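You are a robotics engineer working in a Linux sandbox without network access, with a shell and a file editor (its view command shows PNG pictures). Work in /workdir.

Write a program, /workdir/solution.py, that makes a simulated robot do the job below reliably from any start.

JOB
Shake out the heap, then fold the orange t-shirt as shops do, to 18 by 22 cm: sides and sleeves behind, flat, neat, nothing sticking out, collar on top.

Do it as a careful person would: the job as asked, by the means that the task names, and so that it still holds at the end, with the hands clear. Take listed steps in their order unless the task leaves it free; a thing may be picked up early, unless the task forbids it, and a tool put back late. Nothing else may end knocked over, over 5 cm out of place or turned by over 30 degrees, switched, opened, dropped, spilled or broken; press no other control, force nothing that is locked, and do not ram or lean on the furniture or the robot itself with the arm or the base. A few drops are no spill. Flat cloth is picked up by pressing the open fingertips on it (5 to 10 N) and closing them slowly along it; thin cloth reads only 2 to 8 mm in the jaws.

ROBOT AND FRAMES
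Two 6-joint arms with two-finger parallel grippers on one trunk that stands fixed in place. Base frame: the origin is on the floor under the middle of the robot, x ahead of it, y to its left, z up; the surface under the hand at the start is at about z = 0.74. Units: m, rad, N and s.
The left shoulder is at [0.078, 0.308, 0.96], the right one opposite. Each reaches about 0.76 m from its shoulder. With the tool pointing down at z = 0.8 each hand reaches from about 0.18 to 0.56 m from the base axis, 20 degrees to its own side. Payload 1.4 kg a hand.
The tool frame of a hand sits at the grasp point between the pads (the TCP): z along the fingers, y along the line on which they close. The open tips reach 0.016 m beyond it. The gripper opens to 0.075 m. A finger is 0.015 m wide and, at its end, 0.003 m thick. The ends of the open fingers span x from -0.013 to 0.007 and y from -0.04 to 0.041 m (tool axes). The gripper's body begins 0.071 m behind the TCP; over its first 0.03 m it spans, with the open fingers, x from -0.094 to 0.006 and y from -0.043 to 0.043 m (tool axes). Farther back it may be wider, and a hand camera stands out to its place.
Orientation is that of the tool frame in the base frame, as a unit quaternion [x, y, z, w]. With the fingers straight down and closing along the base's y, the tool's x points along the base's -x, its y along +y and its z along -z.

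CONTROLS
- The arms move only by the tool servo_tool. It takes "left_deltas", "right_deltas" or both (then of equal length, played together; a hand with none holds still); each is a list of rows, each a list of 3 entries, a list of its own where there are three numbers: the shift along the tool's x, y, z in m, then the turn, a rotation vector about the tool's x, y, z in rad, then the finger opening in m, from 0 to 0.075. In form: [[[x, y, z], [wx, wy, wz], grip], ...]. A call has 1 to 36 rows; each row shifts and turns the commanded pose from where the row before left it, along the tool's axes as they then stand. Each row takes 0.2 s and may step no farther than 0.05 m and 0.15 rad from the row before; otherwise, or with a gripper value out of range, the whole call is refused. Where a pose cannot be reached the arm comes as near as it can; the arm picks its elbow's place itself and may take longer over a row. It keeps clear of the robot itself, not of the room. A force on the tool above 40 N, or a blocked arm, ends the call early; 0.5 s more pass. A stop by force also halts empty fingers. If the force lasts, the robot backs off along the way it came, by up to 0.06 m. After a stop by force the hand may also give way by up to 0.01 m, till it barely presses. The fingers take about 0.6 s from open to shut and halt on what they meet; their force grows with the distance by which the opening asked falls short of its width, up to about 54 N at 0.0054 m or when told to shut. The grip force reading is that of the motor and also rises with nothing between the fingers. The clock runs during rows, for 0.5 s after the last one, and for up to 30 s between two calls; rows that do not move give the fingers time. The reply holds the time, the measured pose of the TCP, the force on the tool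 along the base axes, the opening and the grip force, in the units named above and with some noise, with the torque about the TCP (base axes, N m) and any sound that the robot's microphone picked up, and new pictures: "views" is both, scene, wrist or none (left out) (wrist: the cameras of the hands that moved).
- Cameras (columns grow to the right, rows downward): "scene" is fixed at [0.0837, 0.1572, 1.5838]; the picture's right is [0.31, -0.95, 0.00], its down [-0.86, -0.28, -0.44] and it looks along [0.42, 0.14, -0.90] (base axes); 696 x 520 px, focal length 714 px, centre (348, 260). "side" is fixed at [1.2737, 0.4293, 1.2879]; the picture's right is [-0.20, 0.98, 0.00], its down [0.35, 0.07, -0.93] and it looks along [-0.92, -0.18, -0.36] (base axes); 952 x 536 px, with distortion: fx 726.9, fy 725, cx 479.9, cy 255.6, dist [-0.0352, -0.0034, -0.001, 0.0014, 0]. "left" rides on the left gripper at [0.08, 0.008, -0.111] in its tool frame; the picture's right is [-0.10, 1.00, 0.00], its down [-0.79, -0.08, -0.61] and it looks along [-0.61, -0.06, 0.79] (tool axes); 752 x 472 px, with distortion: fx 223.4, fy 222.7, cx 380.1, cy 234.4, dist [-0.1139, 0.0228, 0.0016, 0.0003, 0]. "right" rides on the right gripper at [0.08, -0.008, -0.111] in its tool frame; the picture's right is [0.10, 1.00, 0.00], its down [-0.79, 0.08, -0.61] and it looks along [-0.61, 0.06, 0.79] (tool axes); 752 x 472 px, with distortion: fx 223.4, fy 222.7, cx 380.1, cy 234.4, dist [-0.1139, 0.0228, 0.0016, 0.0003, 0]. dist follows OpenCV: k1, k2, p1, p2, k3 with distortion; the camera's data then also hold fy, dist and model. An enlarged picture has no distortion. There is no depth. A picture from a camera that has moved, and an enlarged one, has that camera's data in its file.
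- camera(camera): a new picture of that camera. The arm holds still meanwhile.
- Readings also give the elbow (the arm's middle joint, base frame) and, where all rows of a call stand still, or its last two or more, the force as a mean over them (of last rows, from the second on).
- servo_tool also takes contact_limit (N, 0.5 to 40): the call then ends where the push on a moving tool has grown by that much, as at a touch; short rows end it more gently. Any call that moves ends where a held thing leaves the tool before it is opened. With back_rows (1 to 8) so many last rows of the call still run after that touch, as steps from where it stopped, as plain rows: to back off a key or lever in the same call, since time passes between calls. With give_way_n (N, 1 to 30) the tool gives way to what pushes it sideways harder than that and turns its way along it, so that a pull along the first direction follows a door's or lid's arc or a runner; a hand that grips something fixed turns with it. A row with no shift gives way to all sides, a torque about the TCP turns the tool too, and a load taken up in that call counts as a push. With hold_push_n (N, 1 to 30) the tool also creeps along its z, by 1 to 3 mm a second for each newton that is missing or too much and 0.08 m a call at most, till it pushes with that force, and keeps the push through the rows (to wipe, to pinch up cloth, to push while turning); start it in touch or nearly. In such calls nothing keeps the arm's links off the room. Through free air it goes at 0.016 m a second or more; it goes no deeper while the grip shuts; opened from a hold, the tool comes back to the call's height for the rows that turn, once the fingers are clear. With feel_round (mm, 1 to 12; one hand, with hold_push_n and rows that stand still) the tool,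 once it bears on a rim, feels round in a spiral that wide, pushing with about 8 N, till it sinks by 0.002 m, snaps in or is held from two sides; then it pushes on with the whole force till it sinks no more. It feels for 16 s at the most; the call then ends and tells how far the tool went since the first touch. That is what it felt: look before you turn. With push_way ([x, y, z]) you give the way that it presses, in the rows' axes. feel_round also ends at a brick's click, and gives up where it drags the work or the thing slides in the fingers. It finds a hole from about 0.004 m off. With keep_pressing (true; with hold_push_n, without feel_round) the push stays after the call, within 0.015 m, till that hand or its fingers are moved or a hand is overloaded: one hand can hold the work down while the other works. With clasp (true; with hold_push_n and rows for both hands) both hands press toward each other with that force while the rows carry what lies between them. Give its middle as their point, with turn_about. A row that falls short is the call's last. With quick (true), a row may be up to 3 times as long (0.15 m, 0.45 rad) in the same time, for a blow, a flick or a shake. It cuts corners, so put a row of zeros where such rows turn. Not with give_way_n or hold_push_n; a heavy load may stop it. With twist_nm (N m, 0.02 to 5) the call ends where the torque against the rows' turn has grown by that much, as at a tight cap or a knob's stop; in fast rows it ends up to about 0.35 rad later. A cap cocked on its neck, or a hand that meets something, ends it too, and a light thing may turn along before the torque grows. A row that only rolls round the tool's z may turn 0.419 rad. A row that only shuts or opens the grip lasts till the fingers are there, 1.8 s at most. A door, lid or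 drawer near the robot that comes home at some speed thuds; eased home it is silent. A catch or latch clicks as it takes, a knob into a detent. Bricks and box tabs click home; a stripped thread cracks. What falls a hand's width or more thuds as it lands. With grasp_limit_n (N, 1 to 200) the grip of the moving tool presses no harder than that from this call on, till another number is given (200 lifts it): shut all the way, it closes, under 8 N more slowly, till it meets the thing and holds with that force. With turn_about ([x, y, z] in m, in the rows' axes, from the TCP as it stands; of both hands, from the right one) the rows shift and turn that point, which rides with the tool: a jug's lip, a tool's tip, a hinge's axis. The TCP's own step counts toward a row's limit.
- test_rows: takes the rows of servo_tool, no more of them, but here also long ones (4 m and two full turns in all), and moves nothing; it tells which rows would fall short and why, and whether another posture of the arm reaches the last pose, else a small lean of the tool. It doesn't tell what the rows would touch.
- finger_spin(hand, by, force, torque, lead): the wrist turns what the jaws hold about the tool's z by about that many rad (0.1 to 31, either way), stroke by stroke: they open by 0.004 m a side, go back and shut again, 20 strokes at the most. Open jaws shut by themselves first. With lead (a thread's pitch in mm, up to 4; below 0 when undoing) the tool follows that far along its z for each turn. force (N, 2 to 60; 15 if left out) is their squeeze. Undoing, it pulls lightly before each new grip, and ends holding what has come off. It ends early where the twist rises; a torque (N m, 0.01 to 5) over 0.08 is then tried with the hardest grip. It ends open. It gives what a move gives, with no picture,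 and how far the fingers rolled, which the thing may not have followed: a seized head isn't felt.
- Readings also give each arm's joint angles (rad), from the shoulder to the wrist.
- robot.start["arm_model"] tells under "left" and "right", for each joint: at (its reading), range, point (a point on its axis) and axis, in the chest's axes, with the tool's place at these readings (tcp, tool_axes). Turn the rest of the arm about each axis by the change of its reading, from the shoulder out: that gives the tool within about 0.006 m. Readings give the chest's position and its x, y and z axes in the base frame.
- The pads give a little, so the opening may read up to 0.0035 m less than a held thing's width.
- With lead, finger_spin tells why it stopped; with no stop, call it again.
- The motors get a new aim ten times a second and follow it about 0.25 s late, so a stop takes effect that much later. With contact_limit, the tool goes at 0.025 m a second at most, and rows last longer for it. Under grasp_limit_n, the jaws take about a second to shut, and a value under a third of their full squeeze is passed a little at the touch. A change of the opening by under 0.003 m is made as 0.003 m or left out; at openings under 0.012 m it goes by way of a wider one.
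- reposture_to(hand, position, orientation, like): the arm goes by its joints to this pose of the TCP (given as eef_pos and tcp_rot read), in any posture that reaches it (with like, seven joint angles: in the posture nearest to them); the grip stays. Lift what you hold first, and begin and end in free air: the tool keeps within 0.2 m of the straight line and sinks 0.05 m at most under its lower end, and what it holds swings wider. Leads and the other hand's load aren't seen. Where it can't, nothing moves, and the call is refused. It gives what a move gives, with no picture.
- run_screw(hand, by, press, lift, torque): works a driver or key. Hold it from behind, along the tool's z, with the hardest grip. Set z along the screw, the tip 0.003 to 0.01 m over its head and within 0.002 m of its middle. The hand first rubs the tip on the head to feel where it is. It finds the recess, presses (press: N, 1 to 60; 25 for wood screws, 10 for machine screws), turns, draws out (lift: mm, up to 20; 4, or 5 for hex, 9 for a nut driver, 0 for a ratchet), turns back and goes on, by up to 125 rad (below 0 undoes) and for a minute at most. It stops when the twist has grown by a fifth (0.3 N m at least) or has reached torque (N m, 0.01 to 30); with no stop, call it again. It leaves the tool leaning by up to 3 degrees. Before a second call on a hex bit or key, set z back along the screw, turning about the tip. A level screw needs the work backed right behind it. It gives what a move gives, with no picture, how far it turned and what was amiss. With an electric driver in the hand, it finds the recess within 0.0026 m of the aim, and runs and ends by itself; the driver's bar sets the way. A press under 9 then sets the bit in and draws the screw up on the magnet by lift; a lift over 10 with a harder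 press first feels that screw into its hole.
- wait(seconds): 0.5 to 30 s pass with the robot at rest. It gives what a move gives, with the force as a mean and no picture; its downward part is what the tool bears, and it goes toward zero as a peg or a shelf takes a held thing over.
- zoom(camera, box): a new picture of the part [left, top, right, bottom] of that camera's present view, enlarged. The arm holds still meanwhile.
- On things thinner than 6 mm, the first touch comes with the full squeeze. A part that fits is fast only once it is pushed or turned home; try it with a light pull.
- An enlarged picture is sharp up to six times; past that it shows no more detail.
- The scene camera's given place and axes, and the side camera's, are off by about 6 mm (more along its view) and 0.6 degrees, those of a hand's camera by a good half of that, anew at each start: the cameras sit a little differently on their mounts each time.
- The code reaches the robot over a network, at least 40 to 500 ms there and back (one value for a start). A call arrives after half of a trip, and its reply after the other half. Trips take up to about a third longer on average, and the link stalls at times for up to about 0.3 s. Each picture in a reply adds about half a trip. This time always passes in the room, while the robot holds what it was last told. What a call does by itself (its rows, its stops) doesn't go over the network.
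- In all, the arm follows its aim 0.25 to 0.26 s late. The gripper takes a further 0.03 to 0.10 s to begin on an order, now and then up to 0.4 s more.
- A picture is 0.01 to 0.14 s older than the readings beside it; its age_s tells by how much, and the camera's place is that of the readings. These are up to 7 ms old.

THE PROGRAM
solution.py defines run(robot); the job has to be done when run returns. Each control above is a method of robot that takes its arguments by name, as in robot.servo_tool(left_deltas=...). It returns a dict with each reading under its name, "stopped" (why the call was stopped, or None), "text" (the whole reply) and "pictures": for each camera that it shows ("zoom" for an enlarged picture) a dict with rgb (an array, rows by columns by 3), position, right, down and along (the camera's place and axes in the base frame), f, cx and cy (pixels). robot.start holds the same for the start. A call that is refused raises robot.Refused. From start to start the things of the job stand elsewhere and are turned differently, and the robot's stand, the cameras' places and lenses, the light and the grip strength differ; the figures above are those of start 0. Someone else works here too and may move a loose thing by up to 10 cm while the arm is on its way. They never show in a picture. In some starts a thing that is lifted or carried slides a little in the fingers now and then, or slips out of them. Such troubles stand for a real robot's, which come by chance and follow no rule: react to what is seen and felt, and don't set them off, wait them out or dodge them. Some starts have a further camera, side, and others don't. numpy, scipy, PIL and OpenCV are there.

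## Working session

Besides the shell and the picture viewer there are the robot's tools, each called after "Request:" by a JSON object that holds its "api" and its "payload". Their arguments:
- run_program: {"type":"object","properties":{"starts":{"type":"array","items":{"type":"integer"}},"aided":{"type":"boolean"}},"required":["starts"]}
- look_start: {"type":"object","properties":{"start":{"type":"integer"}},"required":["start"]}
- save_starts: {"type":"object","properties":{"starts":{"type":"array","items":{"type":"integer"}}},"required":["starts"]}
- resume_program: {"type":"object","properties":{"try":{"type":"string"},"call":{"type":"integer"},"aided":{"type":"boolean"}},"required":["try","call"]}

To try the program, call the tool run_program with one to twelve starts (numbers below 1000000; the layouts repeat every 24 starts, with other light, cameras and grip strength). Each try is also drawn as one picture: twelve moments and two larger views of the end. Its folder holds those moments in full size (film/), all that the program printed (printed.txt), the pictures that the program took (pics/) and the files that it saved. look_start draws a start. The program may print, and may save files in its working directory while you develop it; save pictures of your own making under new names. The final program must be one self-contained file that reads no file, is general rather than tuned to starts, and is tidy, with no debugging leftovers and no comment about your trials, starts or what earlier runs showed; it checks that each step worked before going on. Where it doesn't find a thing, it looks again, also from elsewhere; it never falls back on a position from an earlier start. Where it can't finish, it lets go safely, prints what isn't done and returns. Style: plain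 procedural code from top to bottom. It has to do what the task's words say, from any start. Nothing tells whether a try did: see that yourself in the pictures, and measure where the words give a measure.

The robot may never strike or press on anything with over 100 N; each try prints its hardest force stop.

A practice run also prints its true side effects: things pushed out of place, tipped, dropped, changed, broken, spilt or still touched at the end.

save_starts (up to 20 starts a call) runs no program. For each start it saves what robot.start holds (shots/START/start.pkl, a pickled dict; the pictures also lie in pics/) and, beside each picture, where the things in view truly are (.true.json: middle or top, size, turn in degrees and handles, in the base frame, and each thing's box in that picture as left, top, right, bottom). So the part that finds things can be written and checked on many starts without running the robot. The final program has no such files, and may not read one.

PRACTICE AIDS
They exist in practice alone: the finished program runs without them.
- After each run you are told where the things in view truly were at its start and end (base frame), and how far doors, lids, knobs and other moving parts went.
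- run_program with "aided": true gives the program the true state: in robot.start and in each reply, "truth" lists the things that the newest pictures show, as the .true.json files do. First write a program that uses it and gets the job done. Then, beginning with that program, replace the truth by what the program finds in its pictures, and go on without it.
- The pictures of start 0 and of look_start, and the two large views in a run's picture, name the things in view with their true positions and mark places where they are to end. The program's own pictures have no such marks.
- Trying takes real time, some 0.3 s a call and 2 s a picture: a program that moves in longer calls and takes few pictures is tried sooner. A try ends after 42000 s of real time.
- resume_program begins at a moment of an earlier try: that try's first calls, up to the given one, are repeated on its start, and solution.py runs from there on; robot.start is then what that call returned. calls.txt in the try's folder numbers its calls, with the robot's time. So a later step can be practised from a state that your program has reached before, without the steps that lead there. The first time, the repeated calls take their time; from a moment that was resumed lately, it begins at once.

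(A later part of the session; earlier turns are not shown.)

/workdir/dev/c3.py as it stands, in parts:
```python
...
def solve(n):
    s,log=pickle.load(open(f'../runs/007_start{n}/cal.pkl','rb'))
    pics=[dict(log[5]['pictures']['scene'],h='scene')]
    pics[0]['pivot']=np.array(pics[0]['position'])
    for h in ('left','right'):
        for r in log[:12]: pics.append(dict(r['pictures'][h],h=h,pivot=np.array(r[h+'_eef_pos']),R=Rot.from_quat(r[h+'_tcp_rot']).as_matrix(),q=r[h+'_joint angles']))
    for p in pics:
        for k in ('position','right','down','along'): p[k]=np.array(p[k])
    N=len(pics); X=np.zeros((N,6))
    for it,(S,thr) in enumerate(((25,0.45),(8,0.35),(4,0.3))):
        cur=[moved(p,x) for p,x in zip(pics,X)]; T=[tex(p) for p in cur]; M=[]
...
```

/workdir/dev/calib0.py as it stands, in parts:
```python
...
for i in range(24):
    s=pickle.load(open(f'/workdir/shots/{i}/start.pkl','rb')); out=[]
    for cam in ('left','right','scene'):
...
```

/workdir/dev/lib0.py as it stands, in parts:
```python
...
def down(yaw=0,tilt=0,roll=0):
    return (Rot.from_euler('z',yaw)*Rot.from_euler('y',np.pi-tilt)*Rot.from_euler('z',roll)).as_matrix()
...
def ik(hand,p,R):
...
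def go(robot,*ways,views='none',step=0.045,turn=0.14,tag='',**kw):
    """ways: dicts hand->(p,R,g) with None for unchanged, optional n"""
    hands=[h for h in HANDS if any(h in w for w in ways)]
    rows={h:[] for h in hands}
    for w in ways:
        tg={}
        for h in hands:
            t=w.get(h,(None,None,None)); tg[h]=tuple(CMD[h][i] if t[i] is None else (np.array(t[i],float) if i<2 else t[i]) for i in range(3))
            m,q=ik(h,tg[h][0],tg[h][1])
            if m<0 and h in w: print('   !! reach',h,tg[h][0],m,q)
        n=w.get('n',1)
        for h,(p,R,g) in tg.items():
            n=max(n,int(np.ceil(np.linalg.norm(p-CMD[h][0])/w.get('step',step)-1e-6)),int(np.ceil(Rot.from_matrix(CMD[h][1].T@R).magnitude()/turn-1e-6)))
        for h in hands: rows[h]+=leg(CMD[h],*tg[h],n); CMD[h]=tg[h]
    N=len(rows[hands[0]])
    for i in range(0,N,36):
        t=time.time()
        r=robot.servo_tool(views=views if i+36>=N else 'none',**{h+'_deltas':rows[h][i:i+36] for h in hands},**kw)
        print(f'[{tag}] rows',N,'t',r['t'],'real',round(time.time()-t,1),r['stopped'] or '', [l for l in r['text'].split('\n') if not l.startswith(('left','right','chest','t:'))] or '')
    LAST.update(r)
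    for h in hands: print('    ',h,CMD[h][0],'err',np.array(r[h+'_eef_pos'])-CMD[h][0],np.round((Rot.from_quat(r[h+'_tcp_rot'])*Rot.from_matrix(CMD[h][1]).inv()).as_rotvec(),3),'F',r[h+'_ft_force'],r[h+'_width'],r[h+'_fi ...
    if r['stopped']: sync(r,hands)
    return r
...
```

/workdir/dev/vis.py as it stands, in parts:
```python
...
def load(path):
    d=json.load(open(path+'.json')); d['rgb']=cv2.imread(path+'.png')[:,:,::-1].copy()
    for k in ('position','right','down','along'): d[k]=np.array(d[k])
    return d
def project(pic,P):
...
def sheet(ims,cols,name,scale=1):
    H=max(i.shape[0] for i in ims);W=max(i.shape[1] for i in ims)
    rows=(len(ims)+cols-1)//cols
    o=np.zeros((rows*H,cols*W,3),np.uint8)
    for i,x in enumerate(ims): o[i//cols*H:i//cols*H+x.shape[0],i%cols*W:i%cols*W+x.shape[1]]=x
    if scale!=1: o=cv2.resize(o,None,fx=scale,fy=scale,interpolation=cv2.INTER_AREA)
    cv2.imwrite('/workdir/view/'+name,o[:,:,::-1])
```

```bash
cd /workdir/dev; cat > c5.py <<'E'
from vis import *
np.set_printoptions(precision=2,suppress=True,linewidth=170)
im=np.full((900,1000,3),255,np.uint8)
def samp(pic,P):
    uv=project(pic,P).astype(int); H,W=pic['rgb'].shape[:2]
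    ok=(uv[:,0]>0)&(uv[:,0]<W)&(uv[:,1]>0)&(uv[:,1]<H); return cv2.blur(pic['rgb'],(3,3))[uv[ok,1],uv[ok,0]].astype(float)
rng=np.random.default_rng(0)
for i in range(24):
    s=pickle.load(open(f'/workdir/shots/{i}/start.pkl','rb')); out=[]
    seen={}
    import glob
    for f in glob.glob(f'../shots/{i}/pics/*.true.json'):
        for t in json.load(open(f))['things']: seen[t['name']]=t
    for cam in ('left','right','scene'):
        pic=s['pictures'][cam]
        for k in ('position','right','down','along'): pic[k]=np.array(pic[k])
        P=np.c_[rng.uniform(0.2,0.6,600),rng.uniform(-0.4,0.6,600),np.full(600,0.74)]
        P=np.vstack([P,np.array(seen['orange t-shirt']['centre'])+rng.uniform(-0.05,0.05,(100,3))*[1,1,0]])
        c=samp(pic,P)+3; u=np.log(c[:,0]/c[:,1]); v=np.log(c[:,2]/c[:,1])
        for a,b,col in zip(u,v,c): cv2.circle(im,(int(300+a*500),int(250-b*500)),1,tuple(map(int,np.clip(col*0.9,0,255))),-1)
        g=(u<-0.06)&(v<0.1); out.append(f'{cam[0]} {np.median(u[g]):.2f} {np.median(v[g]):.2f} {np.median(c[g,1]):.0f}')
    print(i,*out,sep=' | ')
for a in np.arange(-0.4,1.4,0.2): cv2.putText(im,f'{a:.1f}',(int(300+a*500)-10,890),0,0.5,(0,0,0),1)
for b in np.arange(-1.2,0.5,0.2): cv2.putText(im,f'{b:.1f}',(0,int(250-b*500)),0,0.5,(0,0,0),1)
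sheet([im],1,'a.png')
E
python c5.py
```

```text
0 | l -0.19 -0.09 141 | r -0.14 -0.10 124 | s -0.19 -0.09 159
1 | l -0.16 -0.07 188 | r -0.18 -0.05 158 | s -0.17 -0.06 156
2 | l -0.18 -0.11 134 | r -0.16 -0.11 124 | s -0.16 -0.13 113
3 | l -0.14 -0.10 129 | r -0.17 -0.10 119 | s -0.18 -0.12 119
4 | l -0.16 -0.07 156 | r -0.35 0.05 187 | s -0.16 -0.06 164
5 | l -0.18 -0.03 158 | r -0.18 -0.07 131 | s -0.20 -0.05 186
6 | l -0.16 -0.12 203 | r -0.17 -0.10 180 | s -0.20 -0.10 151
7 | l -0.15 -0.06 153 | r -0.16 -0.08 164 | s -0.21 -0.06 136
8 | l -0.16 -0.12 134 | r -0.17 -0.13 156 | s -0.19 -0.13 138
9 | l -0.13 -0.13 146 | r -0.12 -0.13 136 | s -0.09 -0.18 127
10 | l -0.15 -0.11 146 | r -0.18 -0.09 147 | s -0.17 -0.09 164
11 | l -0.19 -0.08 139 | r -0.22 -0.06 142 | s -0.22 -0.06 153
12 | l -0.11 -0.13 161 | r -0.13 -0.12 146 | s -0.15 -0.12 154
13 | l -0.22 -0.06 194 | r -0.19 -0.08 158 | s -0.16 -0.12 110
14 | l -0.21 -0.05 146 | r -0.25 -0.02 150 | s -0.19 -0.07 104
15 | l -0.14 -0.15 177 | r -0.15 -0.14 171 | s -0.14 -0.15 164
16 | l -0.14 -0.17 153 | r -0.15 -0.15 151 | s -0.18 -0.15 145
17 | l -0.20 -0.05 129 | r -0.20 -0.05 162 | s -0.22 -0.06 122
18 | l -0.10 -0.11 180 | r -0.11 -0.12 170 | s -0.15 -0.10 162
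19 | l -0.16 -0.11 159 | r -0.17 -0.11 184 | s -0.18 -0.13 140
20 | l -0.18 -0.09 141 | r -0.15 -0.09 142 | s -0.19 -0.08 145
21 | l -0.18 -0.07 145 | r -0.15 -0.10 139 | s -0.16 -0.13 116
22 | l -0.21 -0.08 116 | r -0.18 -0.06 146 | s -0.18 -0.12 120
23 | l -0.17 -0.08 162 | r -0.18 -0.09 134 | s -0.21 -0.07 124
```

View /workdir/view/a.png

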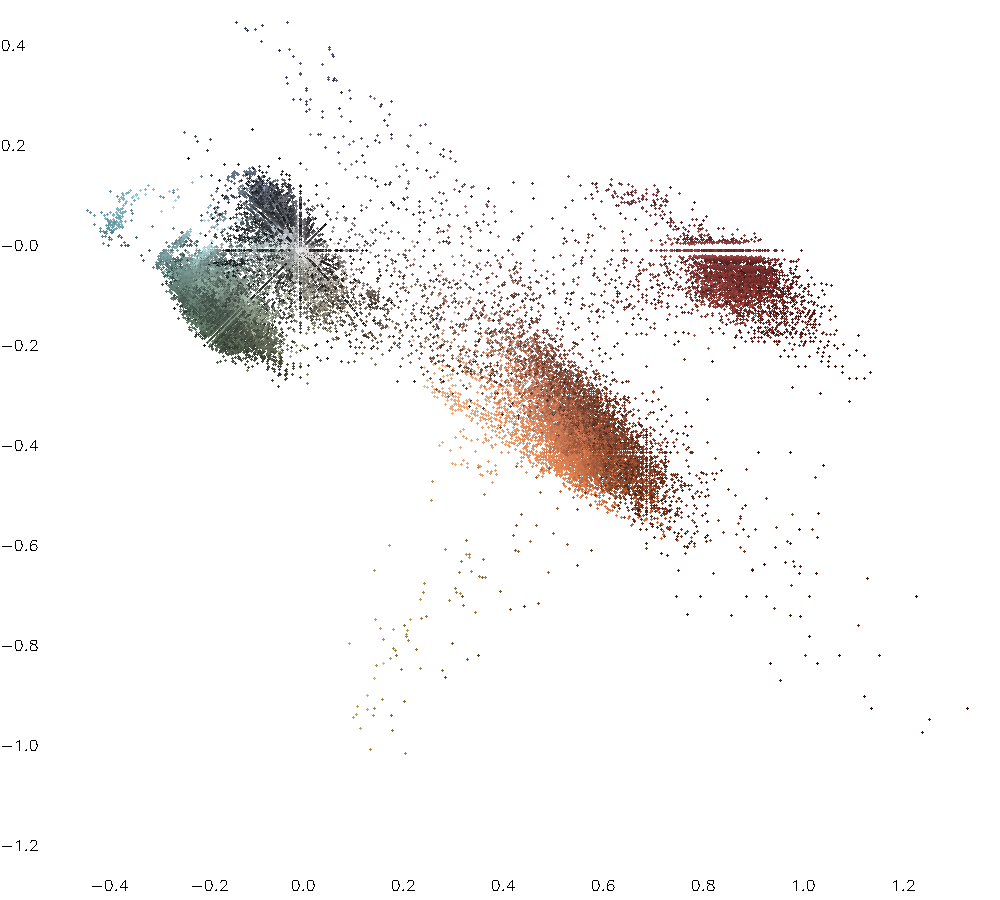

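```bash
cd /workdir/dev; df -h /workdir | tail -1; cat ../runs/006_start2/calls.txt | head -30 | cut -c1-150; cat ../runs/006_start2/pics/041_zoom.json
cat > core.py <<'E'
"""Shakes out a heaped t-shirt and folds it as shops do. Lengths are in m, in the base frame."""
import cv2
import numpy as np
from scipy.spatial.transform import Rotation

HANDS = ("left", "right")
ARM_BASE = {"left": np.array([0.06, 0.3]), "right": np.array([0.06, -0.3])}
TABLE = 0.74
FINGERTIP = 0.016
UP = np.array([0.0, 0.0, 1.0])

CELL = 0.002
GRID_ORIGIN = np.array([0.04, -0.40])
GRID_SHAPE = (400, 660)
GRID = GRID_ORIGIN + CELL * np.stack(np.indices(GRID_SHAPE), -1)

aim = {}      # hand -> the commanded position, orientation and opening
reading = {}  # the newest readings
droop = {}    # hand -> how far it truly is turned from its reading, in the wrist's axes
table = {}    # the map of the table's speckle, and where the table is free


class Setback(Exception):
    """A step did not work; the shirt has to be looked at and taken up anew."""


def unit(vector):
    return vector / np.linalg.norm(vector)


def direction(angle):
    return np.array([np.cos(angle), np.sin(angle)])


def angle_of(vector):
    return np.arctan2(vector[1], vector[0])


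def turn(vector):
    return Rotation.from_rotvec(vector).as_matrix()


def at(xy, z):
    return np.array([xy[0], xy[1], z])


# ---------------------------------------------------------------- arms

def facing(heading, tilt=0.0):
    """Fingers down, closing across the heading, their tips tilted toward it."""
    return Rotation.from_euler("ZY", [heading, np.pi - tilt]).as_matrix()


def wrist_angles(hand, position, orientation):
    """The tool's pitch in the arm's plane, its lean out of that plane, and its roll."""
    x, y, z = orientation.T
    out = at(unit((position - 0.166 * z - 0.044 * x)[:2] - ARM_BASE[hand]), 0)
    pitch = np.arctan2(z @ out, -z[2])
    back = -out * np.cos(pitch) - UP * np.sin(pitch)
    return np.array([pitch, np.arcsin(z @ np.cross(UP, out)), np.arctan2(-back @ y, back @ x)])


def tool_axes(hand, position, pitch, lean, roll):
    """The orientation that these wrist angles give at this position."""
    span = position[:2] - ARM_BASE[hand]
    aside = 0.166 * np.sin(lean) + 0.044 * np.sin(roll) * np.cos(lean)
    azimuth = angle_of(span) - np.arcsin(np.clip(aside / np.linalg.norm(span), -1, 1))
    return Rotation.from_euler("ZY", [azimuth, np.pi - pitch]).as_matrix() @ \
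        Rotation.from_euler("XZ", [-lean, roll]).as_matrix()


def reach_margin(hand, position, pitch, lean, roll):
    """Above zero where the arm reaches the pose; the pitch may be an array."""
    aside = 0.166 * np.sin(lean) + 0.044 * np.sin(roll) * np.cos(lean)
    along = 0.074 + 0.166 * np.cos(lean) - 0.044 * np.sin(roll) * np.sin(lean)
    back = 0.044 * np.cos(roll)
    radius = np.sqrt(max(np.sum((position[:2] - ARM_BASE[hand]) ** 2) - aside ** 2, 0))
    out = radius - along * np.sin(pitch) + back * np.cos(pitch) - 0.02
    up = position[2] + along * np.cos(pitch) + back * np.sin(pitch) - 0.96
    stretch = np.hypot(out, up)
    upper, fore, d = 0.264, 0.2522, np.clip(stretch, 0.02, 0.516)
    shoulder = np.arctan2(out, up) - np.arccos((upper ** 2 + d ** 2 - fore ** 2) / (2 * upper * d))
    elbow = np.pi + 0.24 - np.arccos((upper ** 2 + fore ** 2 - d ** 2) / (2 * upper * fore))
    wrist = np.pi - pitch - shoulder - elbow
    return np.min([(0.504 - stretch) * 10, 1.49 - abs(wrist), 3.0 - elbow, 2.0 - shoulder, shoulder + 1.45], 0)


def reachable(hand, position, angles):
    """These wrist angles, pitched outward as far as the arm needs to get there."""
    pitches = angles[0] + np.arange(0, 1.9, 0.02)
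    margins = reach_margin(hand, position, pitches, *angles[1:])
    return np.array([pitches[np.argmax(np.minimum(margins, 0))], angles[1], np.clip(angles[2], -2.0, 2.0)])


def path_to(hand, start, goal, fractions):
    """Reachable poses along the straight line from one aim to the next."""
    first = wrist_angles(hand, *start[:2])
    last = reachable(hand, goal[0], wrist_angles(hand, *goal[:2]))
    poses = []
    for f in fractions:
        position = start[0] + f * (goal[0] - start[0])
        angles = reachable(hand, position, first + f * (last - first))
        poses.append((position, tool_axes(hand, position, *angles), start[2] + f * (goal[2] - start[2])))
    return poses


def rows_through(poses):
    """The rows of servo_tool that lead through these poses."""
    return [[(a[1].T @ (b[0] - a[0])).tolist(), Rotation.from_matrix(a[1].T @ b[1]).as_rotvec().tolist(),
             float(np.clip(b[2], 0, 0.075))] for a, b in zip(poses, poses[1:])]


def to(position=None, orientation=None, opening=None):
    """A hand's next aim; what is left out stays."""
    return None if position is None else np.array(position, float), orientation, opening


def take_readings(reply):
    reading.update({key: value for key, value in reply.items() if key != "pictures"})


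def measured(hand):
    return np.array(reading[hand + "_eef_pos"]), Rotation.from_quat(reading[hand + "_tcp_rot"]).as_matrix()


def move(robot, *waypoints, step=0.048, views="none", **options):
    """Moves through waypoints, each {hand: to(...)}, and gives the last reply's pictures."""
    hands = [hand for hand in HANDS if any(hand in waypoint for waypoint in waypoints)]
    poses = {hand: [aim[hand]] for hand in hands}
    for waypoint in waypoints:
        starts = {hand: poses[hand][-1] for hand in hands}
        goals = {hand: [old if new is None else new for old, new in zip(starts[hand], waypoint.get(hand, to()))]
                 for hand in hands}
        count = max(1, *(int(np.linalg.norm(goals[h][0] - starts[h][0]) / step + 0.99) for h in hands))
        for _ in range(8):
            legs = {h: path_to(h, starts[h], goals[h], np.arange(1, count + 1) / count) for h in hands}
            widest = max(np.linalg.norm(row[1]) for h in hands for row in rows_through([starts[h]] + legs[h]))
            if widest < 0.148:
                break
            count = int(count * min(widest / 0.145, 4) + 1)
        for hand in hands:
            poses[hand] += legs[hand]
    rows = {hand: rows_through(poses[hand]) for hand in hands}
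    total = len(rows[hands[0]])
    for first in range(0, total, 36):
        last = min(first + 36, total)
        reply = robot.servo_tool(views=views if last == total else "none", **options,
                                 **{hand + "_deltas": rows[hand][first:last] for hand in hands})
        take_readings(reply)
        aim.update({hand: poses[hand][last] for hand in hands})
        astray = max(np.linalg.norm(measured(hand)[0] - aim[hand][0]) for hand in hands)
        if reply["stopped"] or astray > 0.04:
            aim.update({hand: measured(hand) + aim[hand][2:] for hand in hands})
            raise Setback(reply["stopped"] or "a hand fell short of its aim")
    return reply["pictures"]


# ---------------------------------------------------------------- pictures

def project(view, points):
    """The pixels at which a view shows these points; far outside it for points that it can't show."""
    local = (points - view["position"]).astype(np.float32) @ view["axes"].astype(np.float32)
    depth = np.maximum(local[..., 2], 1e-3)
    x, y = local[..., 0] / depth, local[..., 1] / depth
    r2 = np.minimum(x * x + y * y, 6)
    k1, k2, p1, p2, k3 = view.get("dist") or (0,) * 5
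    radial = 1 + r2 * (k1 + r2 * (k2 + r2 * k3))
    u = view["cx"] + view["f"] * (x * radial + 2 * p1 * x * y + p2 * (r2 + 2 * x * x))
    v = view["cy"] + view.get("fy", view["f"]) * (y * radial + p1 * (r2 + 2 * y * y) + 2 * p2 * x * y)
    return np.stack([np.where(r2 < 6, u, -1e3), v], -1) - 0.5


def place_view(view, error):
    """Puts a view's camera where it truly is: turned about its pivot and shifted by the six errors."""
    rotation = turn(error[:3])
    view["error"] = error
    view["axes"] = rotation @ view["read_axes"]
    view["position"] = view["pivot"] + rotation @ (view["read_position"] - view["pivot"]) + error[3:]


def new_view(camera, picture):
    """A picture with its camera's place as far as it is known so far."""
    view = dict(picture, camera=camera, read_position=np.array(picture["position"]),
                read_axes=np.array([picture[key] for key in ("right", "down", "along")]).T)
    if camera in HANDS:
        view["pivot"], orientation = measured(camera)
        view["wrist"] = wrist_axes(camera, view["pivot"], orientation)
        view["doubt"] = np.array([0.06] * 3 + [0.005] * 3)
        place_view(view, np.r_[view["wrist"] @ droop[camera], 0, 0, 0])
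    else:
        view["pivot"] = view["read_position"]
        view["doubt"] = np.array([0.01] * 3 + [0.007] * 3)
        place_view(view, table.get("scene_error", np.zeros(6)))
    return view


def wrist_axes(hand, position, orientation):
    """The tool's axes without its roll."""
    return orientation @ turn([0, 0, -wrist_angles(hand, position, orientation)[2]])


def from_above(view, height=0.0):
    """The view's picture laid on the grid, for things of this height."""
    coarse = GRID[1::4, 1::4] + CELL / 2
    pixels = project(view, np.dstack([coarse, np.full(coarse.shape[:2], TABLE + height)]))
    pixels = cv2.resize(pixels.astype(np.float32), GRID_SHAPE[::-1])
    return cv2.remap(view["rgb"], pixels, None, cv2.INTER_LINEAR)


def disc(radius):
    return cv2.getStructuringElement(cv2.MORPH_ELLIPSE, (2 * round(radius / CELL) + 1,) * 2)


def shaped(mask, operation, radius):
    return cv2.morphologyEx(mask.astype(np.uint8), operation, disc(radius)) > 0


def colours(image):
    """Masks of the green table and of the orange cloth."""
    red, green, blue = cv2.split(np.log(cv2.GaussianBlur(image, (0, 0), 0.7).astype(np.float32) + 3))
    magenta, warmth = red + blue - 2 * green, red - blue
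    bare = (magenta < -0.14) & (warmth < 0.3) & (green > 3.3)
    cast = np.median(warmth[bare][::20]) if bare.sum() > 500 else 0.0
    return bare, (warmth - cast > 0.45) & (magenta < 0.5) & (magenta > -0.25) & (red > 3.3)


def speckle(view):
    """The table's fine texture in this view, and how much each cell of it is worth."""
    image = from_above(view)
    bare = shaped(shaped(colours(image)[0], cv2.MORPH_CLOSE, 0.002), cv2.MORPH_ERODE, 0.006).astype(np.float32)
    light = np.log(image.sum(2, dtype=np.float32) + 10)
    ground = cv2.GaussianBlur(light * bare, (0, 0), 3) / (cv2.GaussianBlur(bare, (0, 0), 3) + 1e-6)
    texture = np.clip(cv2.GaussianBlur(light, (0, 0), 0.8) - ground, -0.03, 0.03) * bare
    height = view["position"][2] - TABLE
    pixel = (np.sum((GRID - view["position"][:2]) ** 2, -1) + height ** 2) / height / view["f"]
    return texture, (bare * (pixel < 0.006) / (1 + (pixel / CELL) ** 4)).astype(np.float32)


def matches(first, second, search):
    """Pairs of points at which two speckle maps show the same spot of the table."""
    half, reach = 14, round(search / CELL)
    cover = [cv2.blur((worth > 0).astype(np.float32), (2 * half + 1,) * 2) for _, worth in (first, second)]
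    edge, pairs = half + reach, []
    spots = np.argwhere(((cover[0] > 0.9) & (cover[1] > 0.7))[edge:-edge:14, edge:-edge:14]) * 14 + edge
    for i, j in spots[::len(spots) // 120 + 1]:
        score = cv2.matchTemplate(second[0][i - edge:i + edge + 1, j - edge:j + edge + 1],
                                  first[0][i - half:i + half + 1, j - half:j + half + 1], cv2.TM_CCOEFF_NORMED)
        _, best, _, (b, a) = cv2.minMaxLoc(score)
        if best > 0.28 + 3 * search and 0 < a < 2 * reach and 0 < b < 2 * reach:
            before, after = score[[a - 1, a], [b, b - 1]], score[[a + 1, a], [b, b + 1]]
            peak = (after - before) / (2 * (2 * best - before - after) + 1e-9)
            pairs.append([GRID[i, j], GRID[i, j] + CELL * (peak + (a - reach, b - reach))])
    return np.array(pairs).reshape(-1, 2, 2)


def on_table(view, rays):
    """Where rays of a view meet the table, and how these points move with its six errors."""
    rays = rays @ view["axes"].T
    points = view["position"] + rays * (TABLE - view["position"][2]) / rays[:, 2:]
    arms = points - view["pivot"] - view["error"][3:]
    motion = np.stack([np.cross(axis, arms) for axis in np.eye(3)] + [arms * 0 + axis for axis in np.eye(3)], -1)
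    return points[:, :2], motion[:, :2] - (rays[:, :2] / rays[:, 2:])[..., None] * motion[:, 2:]


def rays_to(view, points):
    return (np.c_[points, np.full(len(points), TABLE)] - view["position"]) @ view["axes"]


def align(views, search):
    """Corrects the cameras' places so that the table's speckle agrees with the map, or else among the views."""
    maps = [speckle(view) for view in views]
    if "texture" in table:
        known = (table["texture"] / (table["worth"] + 1e-6), table["worth"])
        links = [(a, None, matches(maps[a], known, search)) for a in range(len(views))]
    else:
        links = [(a, b, matches(maps[a], maps[b], search)) for a in range(len(views)) for b in range(a)]
    links = [(a, b, rays_to(views[a], pairs[:, 0]), pairs[:, 1] if b is None else rays_to(views[b], pairs[:, 1]))
             for a, b, pairs in links if len(pairs) > 4]
    prior = np.concatenate([view["doubt"] for view in views]) ** -2.0
    for tolerance in np.geomspace(search / 2, 0.001, 8):
        normal, gradient = np.diag(prior), prior * np.concatenate([view["error"] for view in views])
        agreed = np.zeros(len(views))
        for a, b, rays, other in links:
            slope = np.zeros((len(rays), 2, len(views), 6))
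            points, slope[:, :, a] = on_table(views[a], rays)
            if b is not None:
                other, motion = on_table(views[b], other)
                slope[:, :, b] = -motion
            gaps = points - other
            trust = 1 / (1 + np.sum(gaps ** 2, 1) / tolerance ** 2)
            agreed[[a, a if b is None else b]] += np.sum(trust > 0.3)
            slope = slope.reshape(gaps.size, -1)
            weighted = slope.T * np.repeat(trust, 2) / 0.002 ** 2
            normal, gradient = normal + weighted @ slope, gradient + weighted @ gaps.ravel()
        for view, change in zip(views, np.linalg.solve(normal, gradient).reshape(-1, 6)):
            place_view(view, view["error"] - change)
    for view, count in zip(views, agreed):
        view["agreed"] = count


def remember(view):
    """Adds an aligned view to the map of the table and to what is known of its camera."""
    texture, worth = speckle(view)
    table["texture"] = table.get("texture", 0) + texture * worth
    table["worth"] = table.get("worth", 0) + worth
    if view["camera"] in HANDS:
        droop[view["camera"]] = view["wrist"].T @ view["error"][:3]
    else:
        table["scene_error"] = view["error"]


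def views_of(pictures):
    """The pictures of a reply, each with its camera's true place."""
    views = []
    for camera, picture in pictures.items():
        view = new_view(camera, picture)
        if camera in HANDS:
            guess = view["error"]
            align([view], 0.02)
            if view["agreed"] >= 8:
                remember(view)
            else:
                place_view(view, guess)
        views.append(view)
    return views


def shirt_mask(views, height=0.002):
    """The shirt's outline from above: what some view shows orange and none shows bare, its print filled in."""
    seen = [colours(from_above(view, height)) for view in views]
    bare = np.any([shaped(masks[0], cv2.MORPH_OPEN, 0.002) for masks in seen], 0)
    cloth = np.any([masks[1] for masks in seen], 0) & ~bare & table["top"]
    outlines = cv2.findContours(shaped(cloth, cv2.MORPH_OPEN, 0.002).astype(np.uint8), cv2.RETR_EXTERNAL,
                                cv2.CHAIN_APPROX_SIMPLE)[0]
    mask = np.zeros(GRID_SHAPE, np.uint8)
    if outlines:
        cv2.drawContours(mask, [max(outlines, key=cv2.contourArea)], 0, 1, -1)
    return (mask > 0) & ~bare


def chart_table(views):
    """Aligns the first views with each other and notes where the table is, and where it is free."""
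    for search in (0.05, 0.014, 0.008):
        align(views, search)
    for view in views:
        remember(view)
    bare = shaped(np.any([colours(from_above(view))[0] for view in views], 0), cv2.MORPH_OPEN, 0.01)
    hull = cv2.convexHull(cv2.findNonZero((table["worth"] > 0.05).astype(np.uint8)))
    table["top"] = shaped(cv2.fillConvexPoly(np.zeros(GRID_SHAPE, np.uint8), hull, 1), cv2.MORPH_DILATE, 0.02)
    table["free"] = shaped(bare | shirt_mask(views), cv2.MORPH_CLOSE, 0.03)
E
cat > t1.py <<'E'
import sys,time,pickle
exec(open('core.py').read())
from vis import sheet
np.set_printoptions(precision=1,suppress=True,linewidth=170)
import lib0
rng=np.random.default_rng(0);bad=0
for k in range(300):
    h=HANDS[k%2];p=np.array([rng.uniform(.2,.5),rng.uniform(-.3,.3),rng.uniform(.76,1.2)]);R=lib0.down(rng.uniform(-1,1),rng.uniform(-.3,1),rng.uniform(-.5,.5))
    a=wrist_angles(h,p,R);R2=tool_axes(h,p,*a);m=reach_margin(h,p,*a);m0,q=lib0.ik(h,p,R)
    if np.abs(R-R2).max()>1e-6 or (m>0 and m0<0 and abs(a[2])<2 and abs(a[1])<1.4): bad+=1;print(h,p,np.abs(R-R2).max(),m,m0)
print('bad',bad,np.abs(facing(.3,.2)-lib0.down(.3,.2)).max())
ims=[]
for n in (1,2,3,6,7,11,16,20):
    s,log=pickle.load(open(f'../runs/007_start{n}/cal.pkl','rb'))
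    table.clear();droop.update({h:np.zeros(3) for h in HANDS});views=[];t=time.process_time()
    for r,cams in ((s,HANDS),(log[4],HANDS),(log[9],HANDS+('scene',))):
        take_readings(r);views+=[new_view(c,r['pictures'][c]) for c in cams]
    chart_table(views);t1=time.process_time()
    print(n,'chart',round(t1-t,2),[int(v['agreed']) for v in views],table['scene_error']*1000)
    pics,X,cnt=pickle.load(open(f'ba{n}.pkl','rb'));out=[]
    for k in (1,2,3,6,7,8):
        take_readings(log[k])
        for v in views_of({h:log[k]['pictures'][h] for h in HANDS}):
            out.append((v['agreed'],*(1000*(v['error']-X[1+k+12*(v['camera']=='right')])[3:])))
    out=np.array(out);print('   per view',round((time.process_time()-t1)/12,3),out[:,0],out[:,1:].mean(0),out[:,1:].std(0))
    im=np.dstack([table['free']*120,table['top']*100,shirt_mask(views)*255]).astype(np.uint8)
    ims.append(im[::-1,::-1])
sheet(ims,3,'a.png',0.7)
E
python t1.py
```

```text
/dev/vda        252G  2.2G   79G   3% /
1 5.4 s servo_tool
2 8.6 s servo_tool
3 10.3 s servo_tool
4 13.8 s servo_tool
5 14.0 s camera
6 14.1 s camera
7 14.2 s camera
8 14.3 s camera
9 16.7 s servo_tool
10 18.1 s servo_tool
11 25.4 s servo_tool
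12 30.4 s servo_tool
13 32.1 s servo_tool
14 32.2 s camera
15 32.3 s camera
16 32.4 s camera
17 32.5 s camera
18 36.7 s servo_tool
19 37.9 s wait
20 39.6 s servo_tool
21 41.0 s servo_tool
22 43.1 s servo_tool
23 45.9 s servo_tool
24 46.0 s camera
25 46.2 s camera
26 47.6 s servo_tool
27 47.6 s camera
28 47.7 s camera
29 49.4 s servo_tool
30 49.6 s camera
{"position": [0.0541, 0.0779, 1.599], "right": [0.4429, -0.8965, 0.0], "down": [-0.7908, -0.3907, -0.4711], "along": [0.4224, 0.2087, -0.8821], "f": 1238.2, "cx": 257.9, "cy": 69.3, "age_s": 0.124}bad 0 2.220446049250313e-16Traceback (most recent call last):
  File "/workdir/dev/t1.py", line 18, in <module>
    chart_table(views);t1=time.process_time()
    ~~~~~~~~~~~^^^^^^^
  File "<string>", line 344, in chart_table
  File "<string>", line 271, in align
  File "<string>", line 229, in speckle
  File "<string>", line 205, in from_above
  File "<string>", line 166, in project
ValueError: The truth value of an array with more than one element is ambiguous. Use a.any() or a.all()
```

View /workdir/view/a.png

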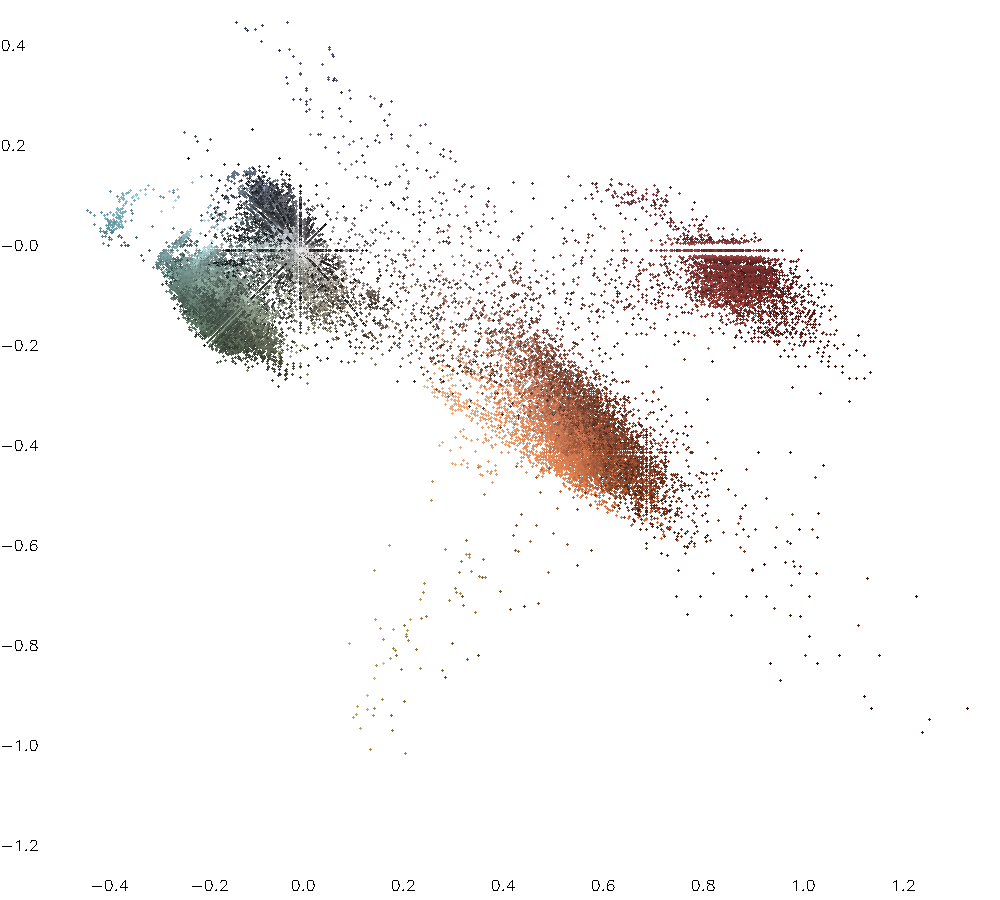

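```bash
cd /workdir/dev; sed -i 's/view.get("dist") or (0,) \* 5/map(float, view.get("dist", np.zeros(5)))/' core.py; python t1.py
```

```text
bad 0 2.220446049250313e-16
1 chart 1.51 [540, 396, 334, 391, 455, 397, 481] [ 3.1227  3.349  -1.847  -3.0358  7.665  -2.6929]
   per view 0.059 [ 91.  66.  94. 104.  75.  54.  67.  71.  91. 103.  89.  75.] [0.113  0.9894 2.1447] [0.6362 2.2393 0.2885]
2 chart 1.41 [552, 460, 291, 499, 532, 394, 456] [-3.5634  2.515  -1.6033  3.3806  2.0723 -7.7566]
   per view 0.052 [102.  72. 106. 102.  79.  58.  98.  45. 101.  91.  96.  69.] [1.0337 0.6506 1.8272] [0.5033 1.9392 0.3952]
3 chart 1.33 [484, 374, 261, 380, 373, 180, 438] [-1.7578  0.2698 -3.7515  4.31    7.8099 -4.61  ]
   per view 0.051 [98. 49. 90. 97. 68. 45. 94. 31. 98. 70. 81. 66.] [ 0.0883 -0.508   1.8221] [0.6997 1.8351 0.1858]
6 chart 1.21 [405, 395, 254, 314, 200, 362, 354] [-1.379   5.8621  0.5695  2.8185  3.2639  5.1813]
   per view 0.051 [ 62.  75.  76. 109.  70. 111.  79.  67.  99.  60.  24.  70.] [ 0.5122 -0.5515  0.2765] [0.8725 0.4362 0.3405]
7 chart 1.34 [481, 441, 320, 391, 499, 312, 528] [ -3.795    1.2954 -11.4931   6.2214   1.4759   1.5602]
   per view 0.05 [ 81.  57.  82.  91. 101.  53.  89.  35.  93.  65.  74.  72.] [0.5932 0.1964 0.6207] [1.2302 1.1365 0.201 ]
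11 chart 1.34 [497, 271, 246, 464, 408, 397, 507] [-9.9074  9.0468  3.5856 -2.3547 -5.4945 -5.0124]
   per view 0.058 [100.  70. 104. 113.  81. 102.  98.  70. 105. 116.  94.  70.] [ 1.7614 -0.9745  1.7467] [0.4261 1.7453 0.2448]
16 chart 1.4 [508, 438, 267, 372, 393, 361, 483] [-2.5128 -1.6062 -1.6808 -0.4182  0.4359  7.9553]
   per view 0.054 [ 91. 102.  97.  66.  78.  88.  91.  87.  98.  94. 101.  85.] [-0.2854 -1.6137  1.3146] [0.3809 1.2593 0.225 ]
20 chart 1.37 [501, 507, 333, 340, 417, 418, 388] [ -3.7463  -1.2249 -16.0859   1.6975   5.1141  14.2325]
   per view 0.055 [ 99.  85.  98. 111.  89.  39.  77.  87.  98.  62.  92.  53.] [ 0.2109 -0.5626  1.9499] [1.725  2.1155 0.2704]
```

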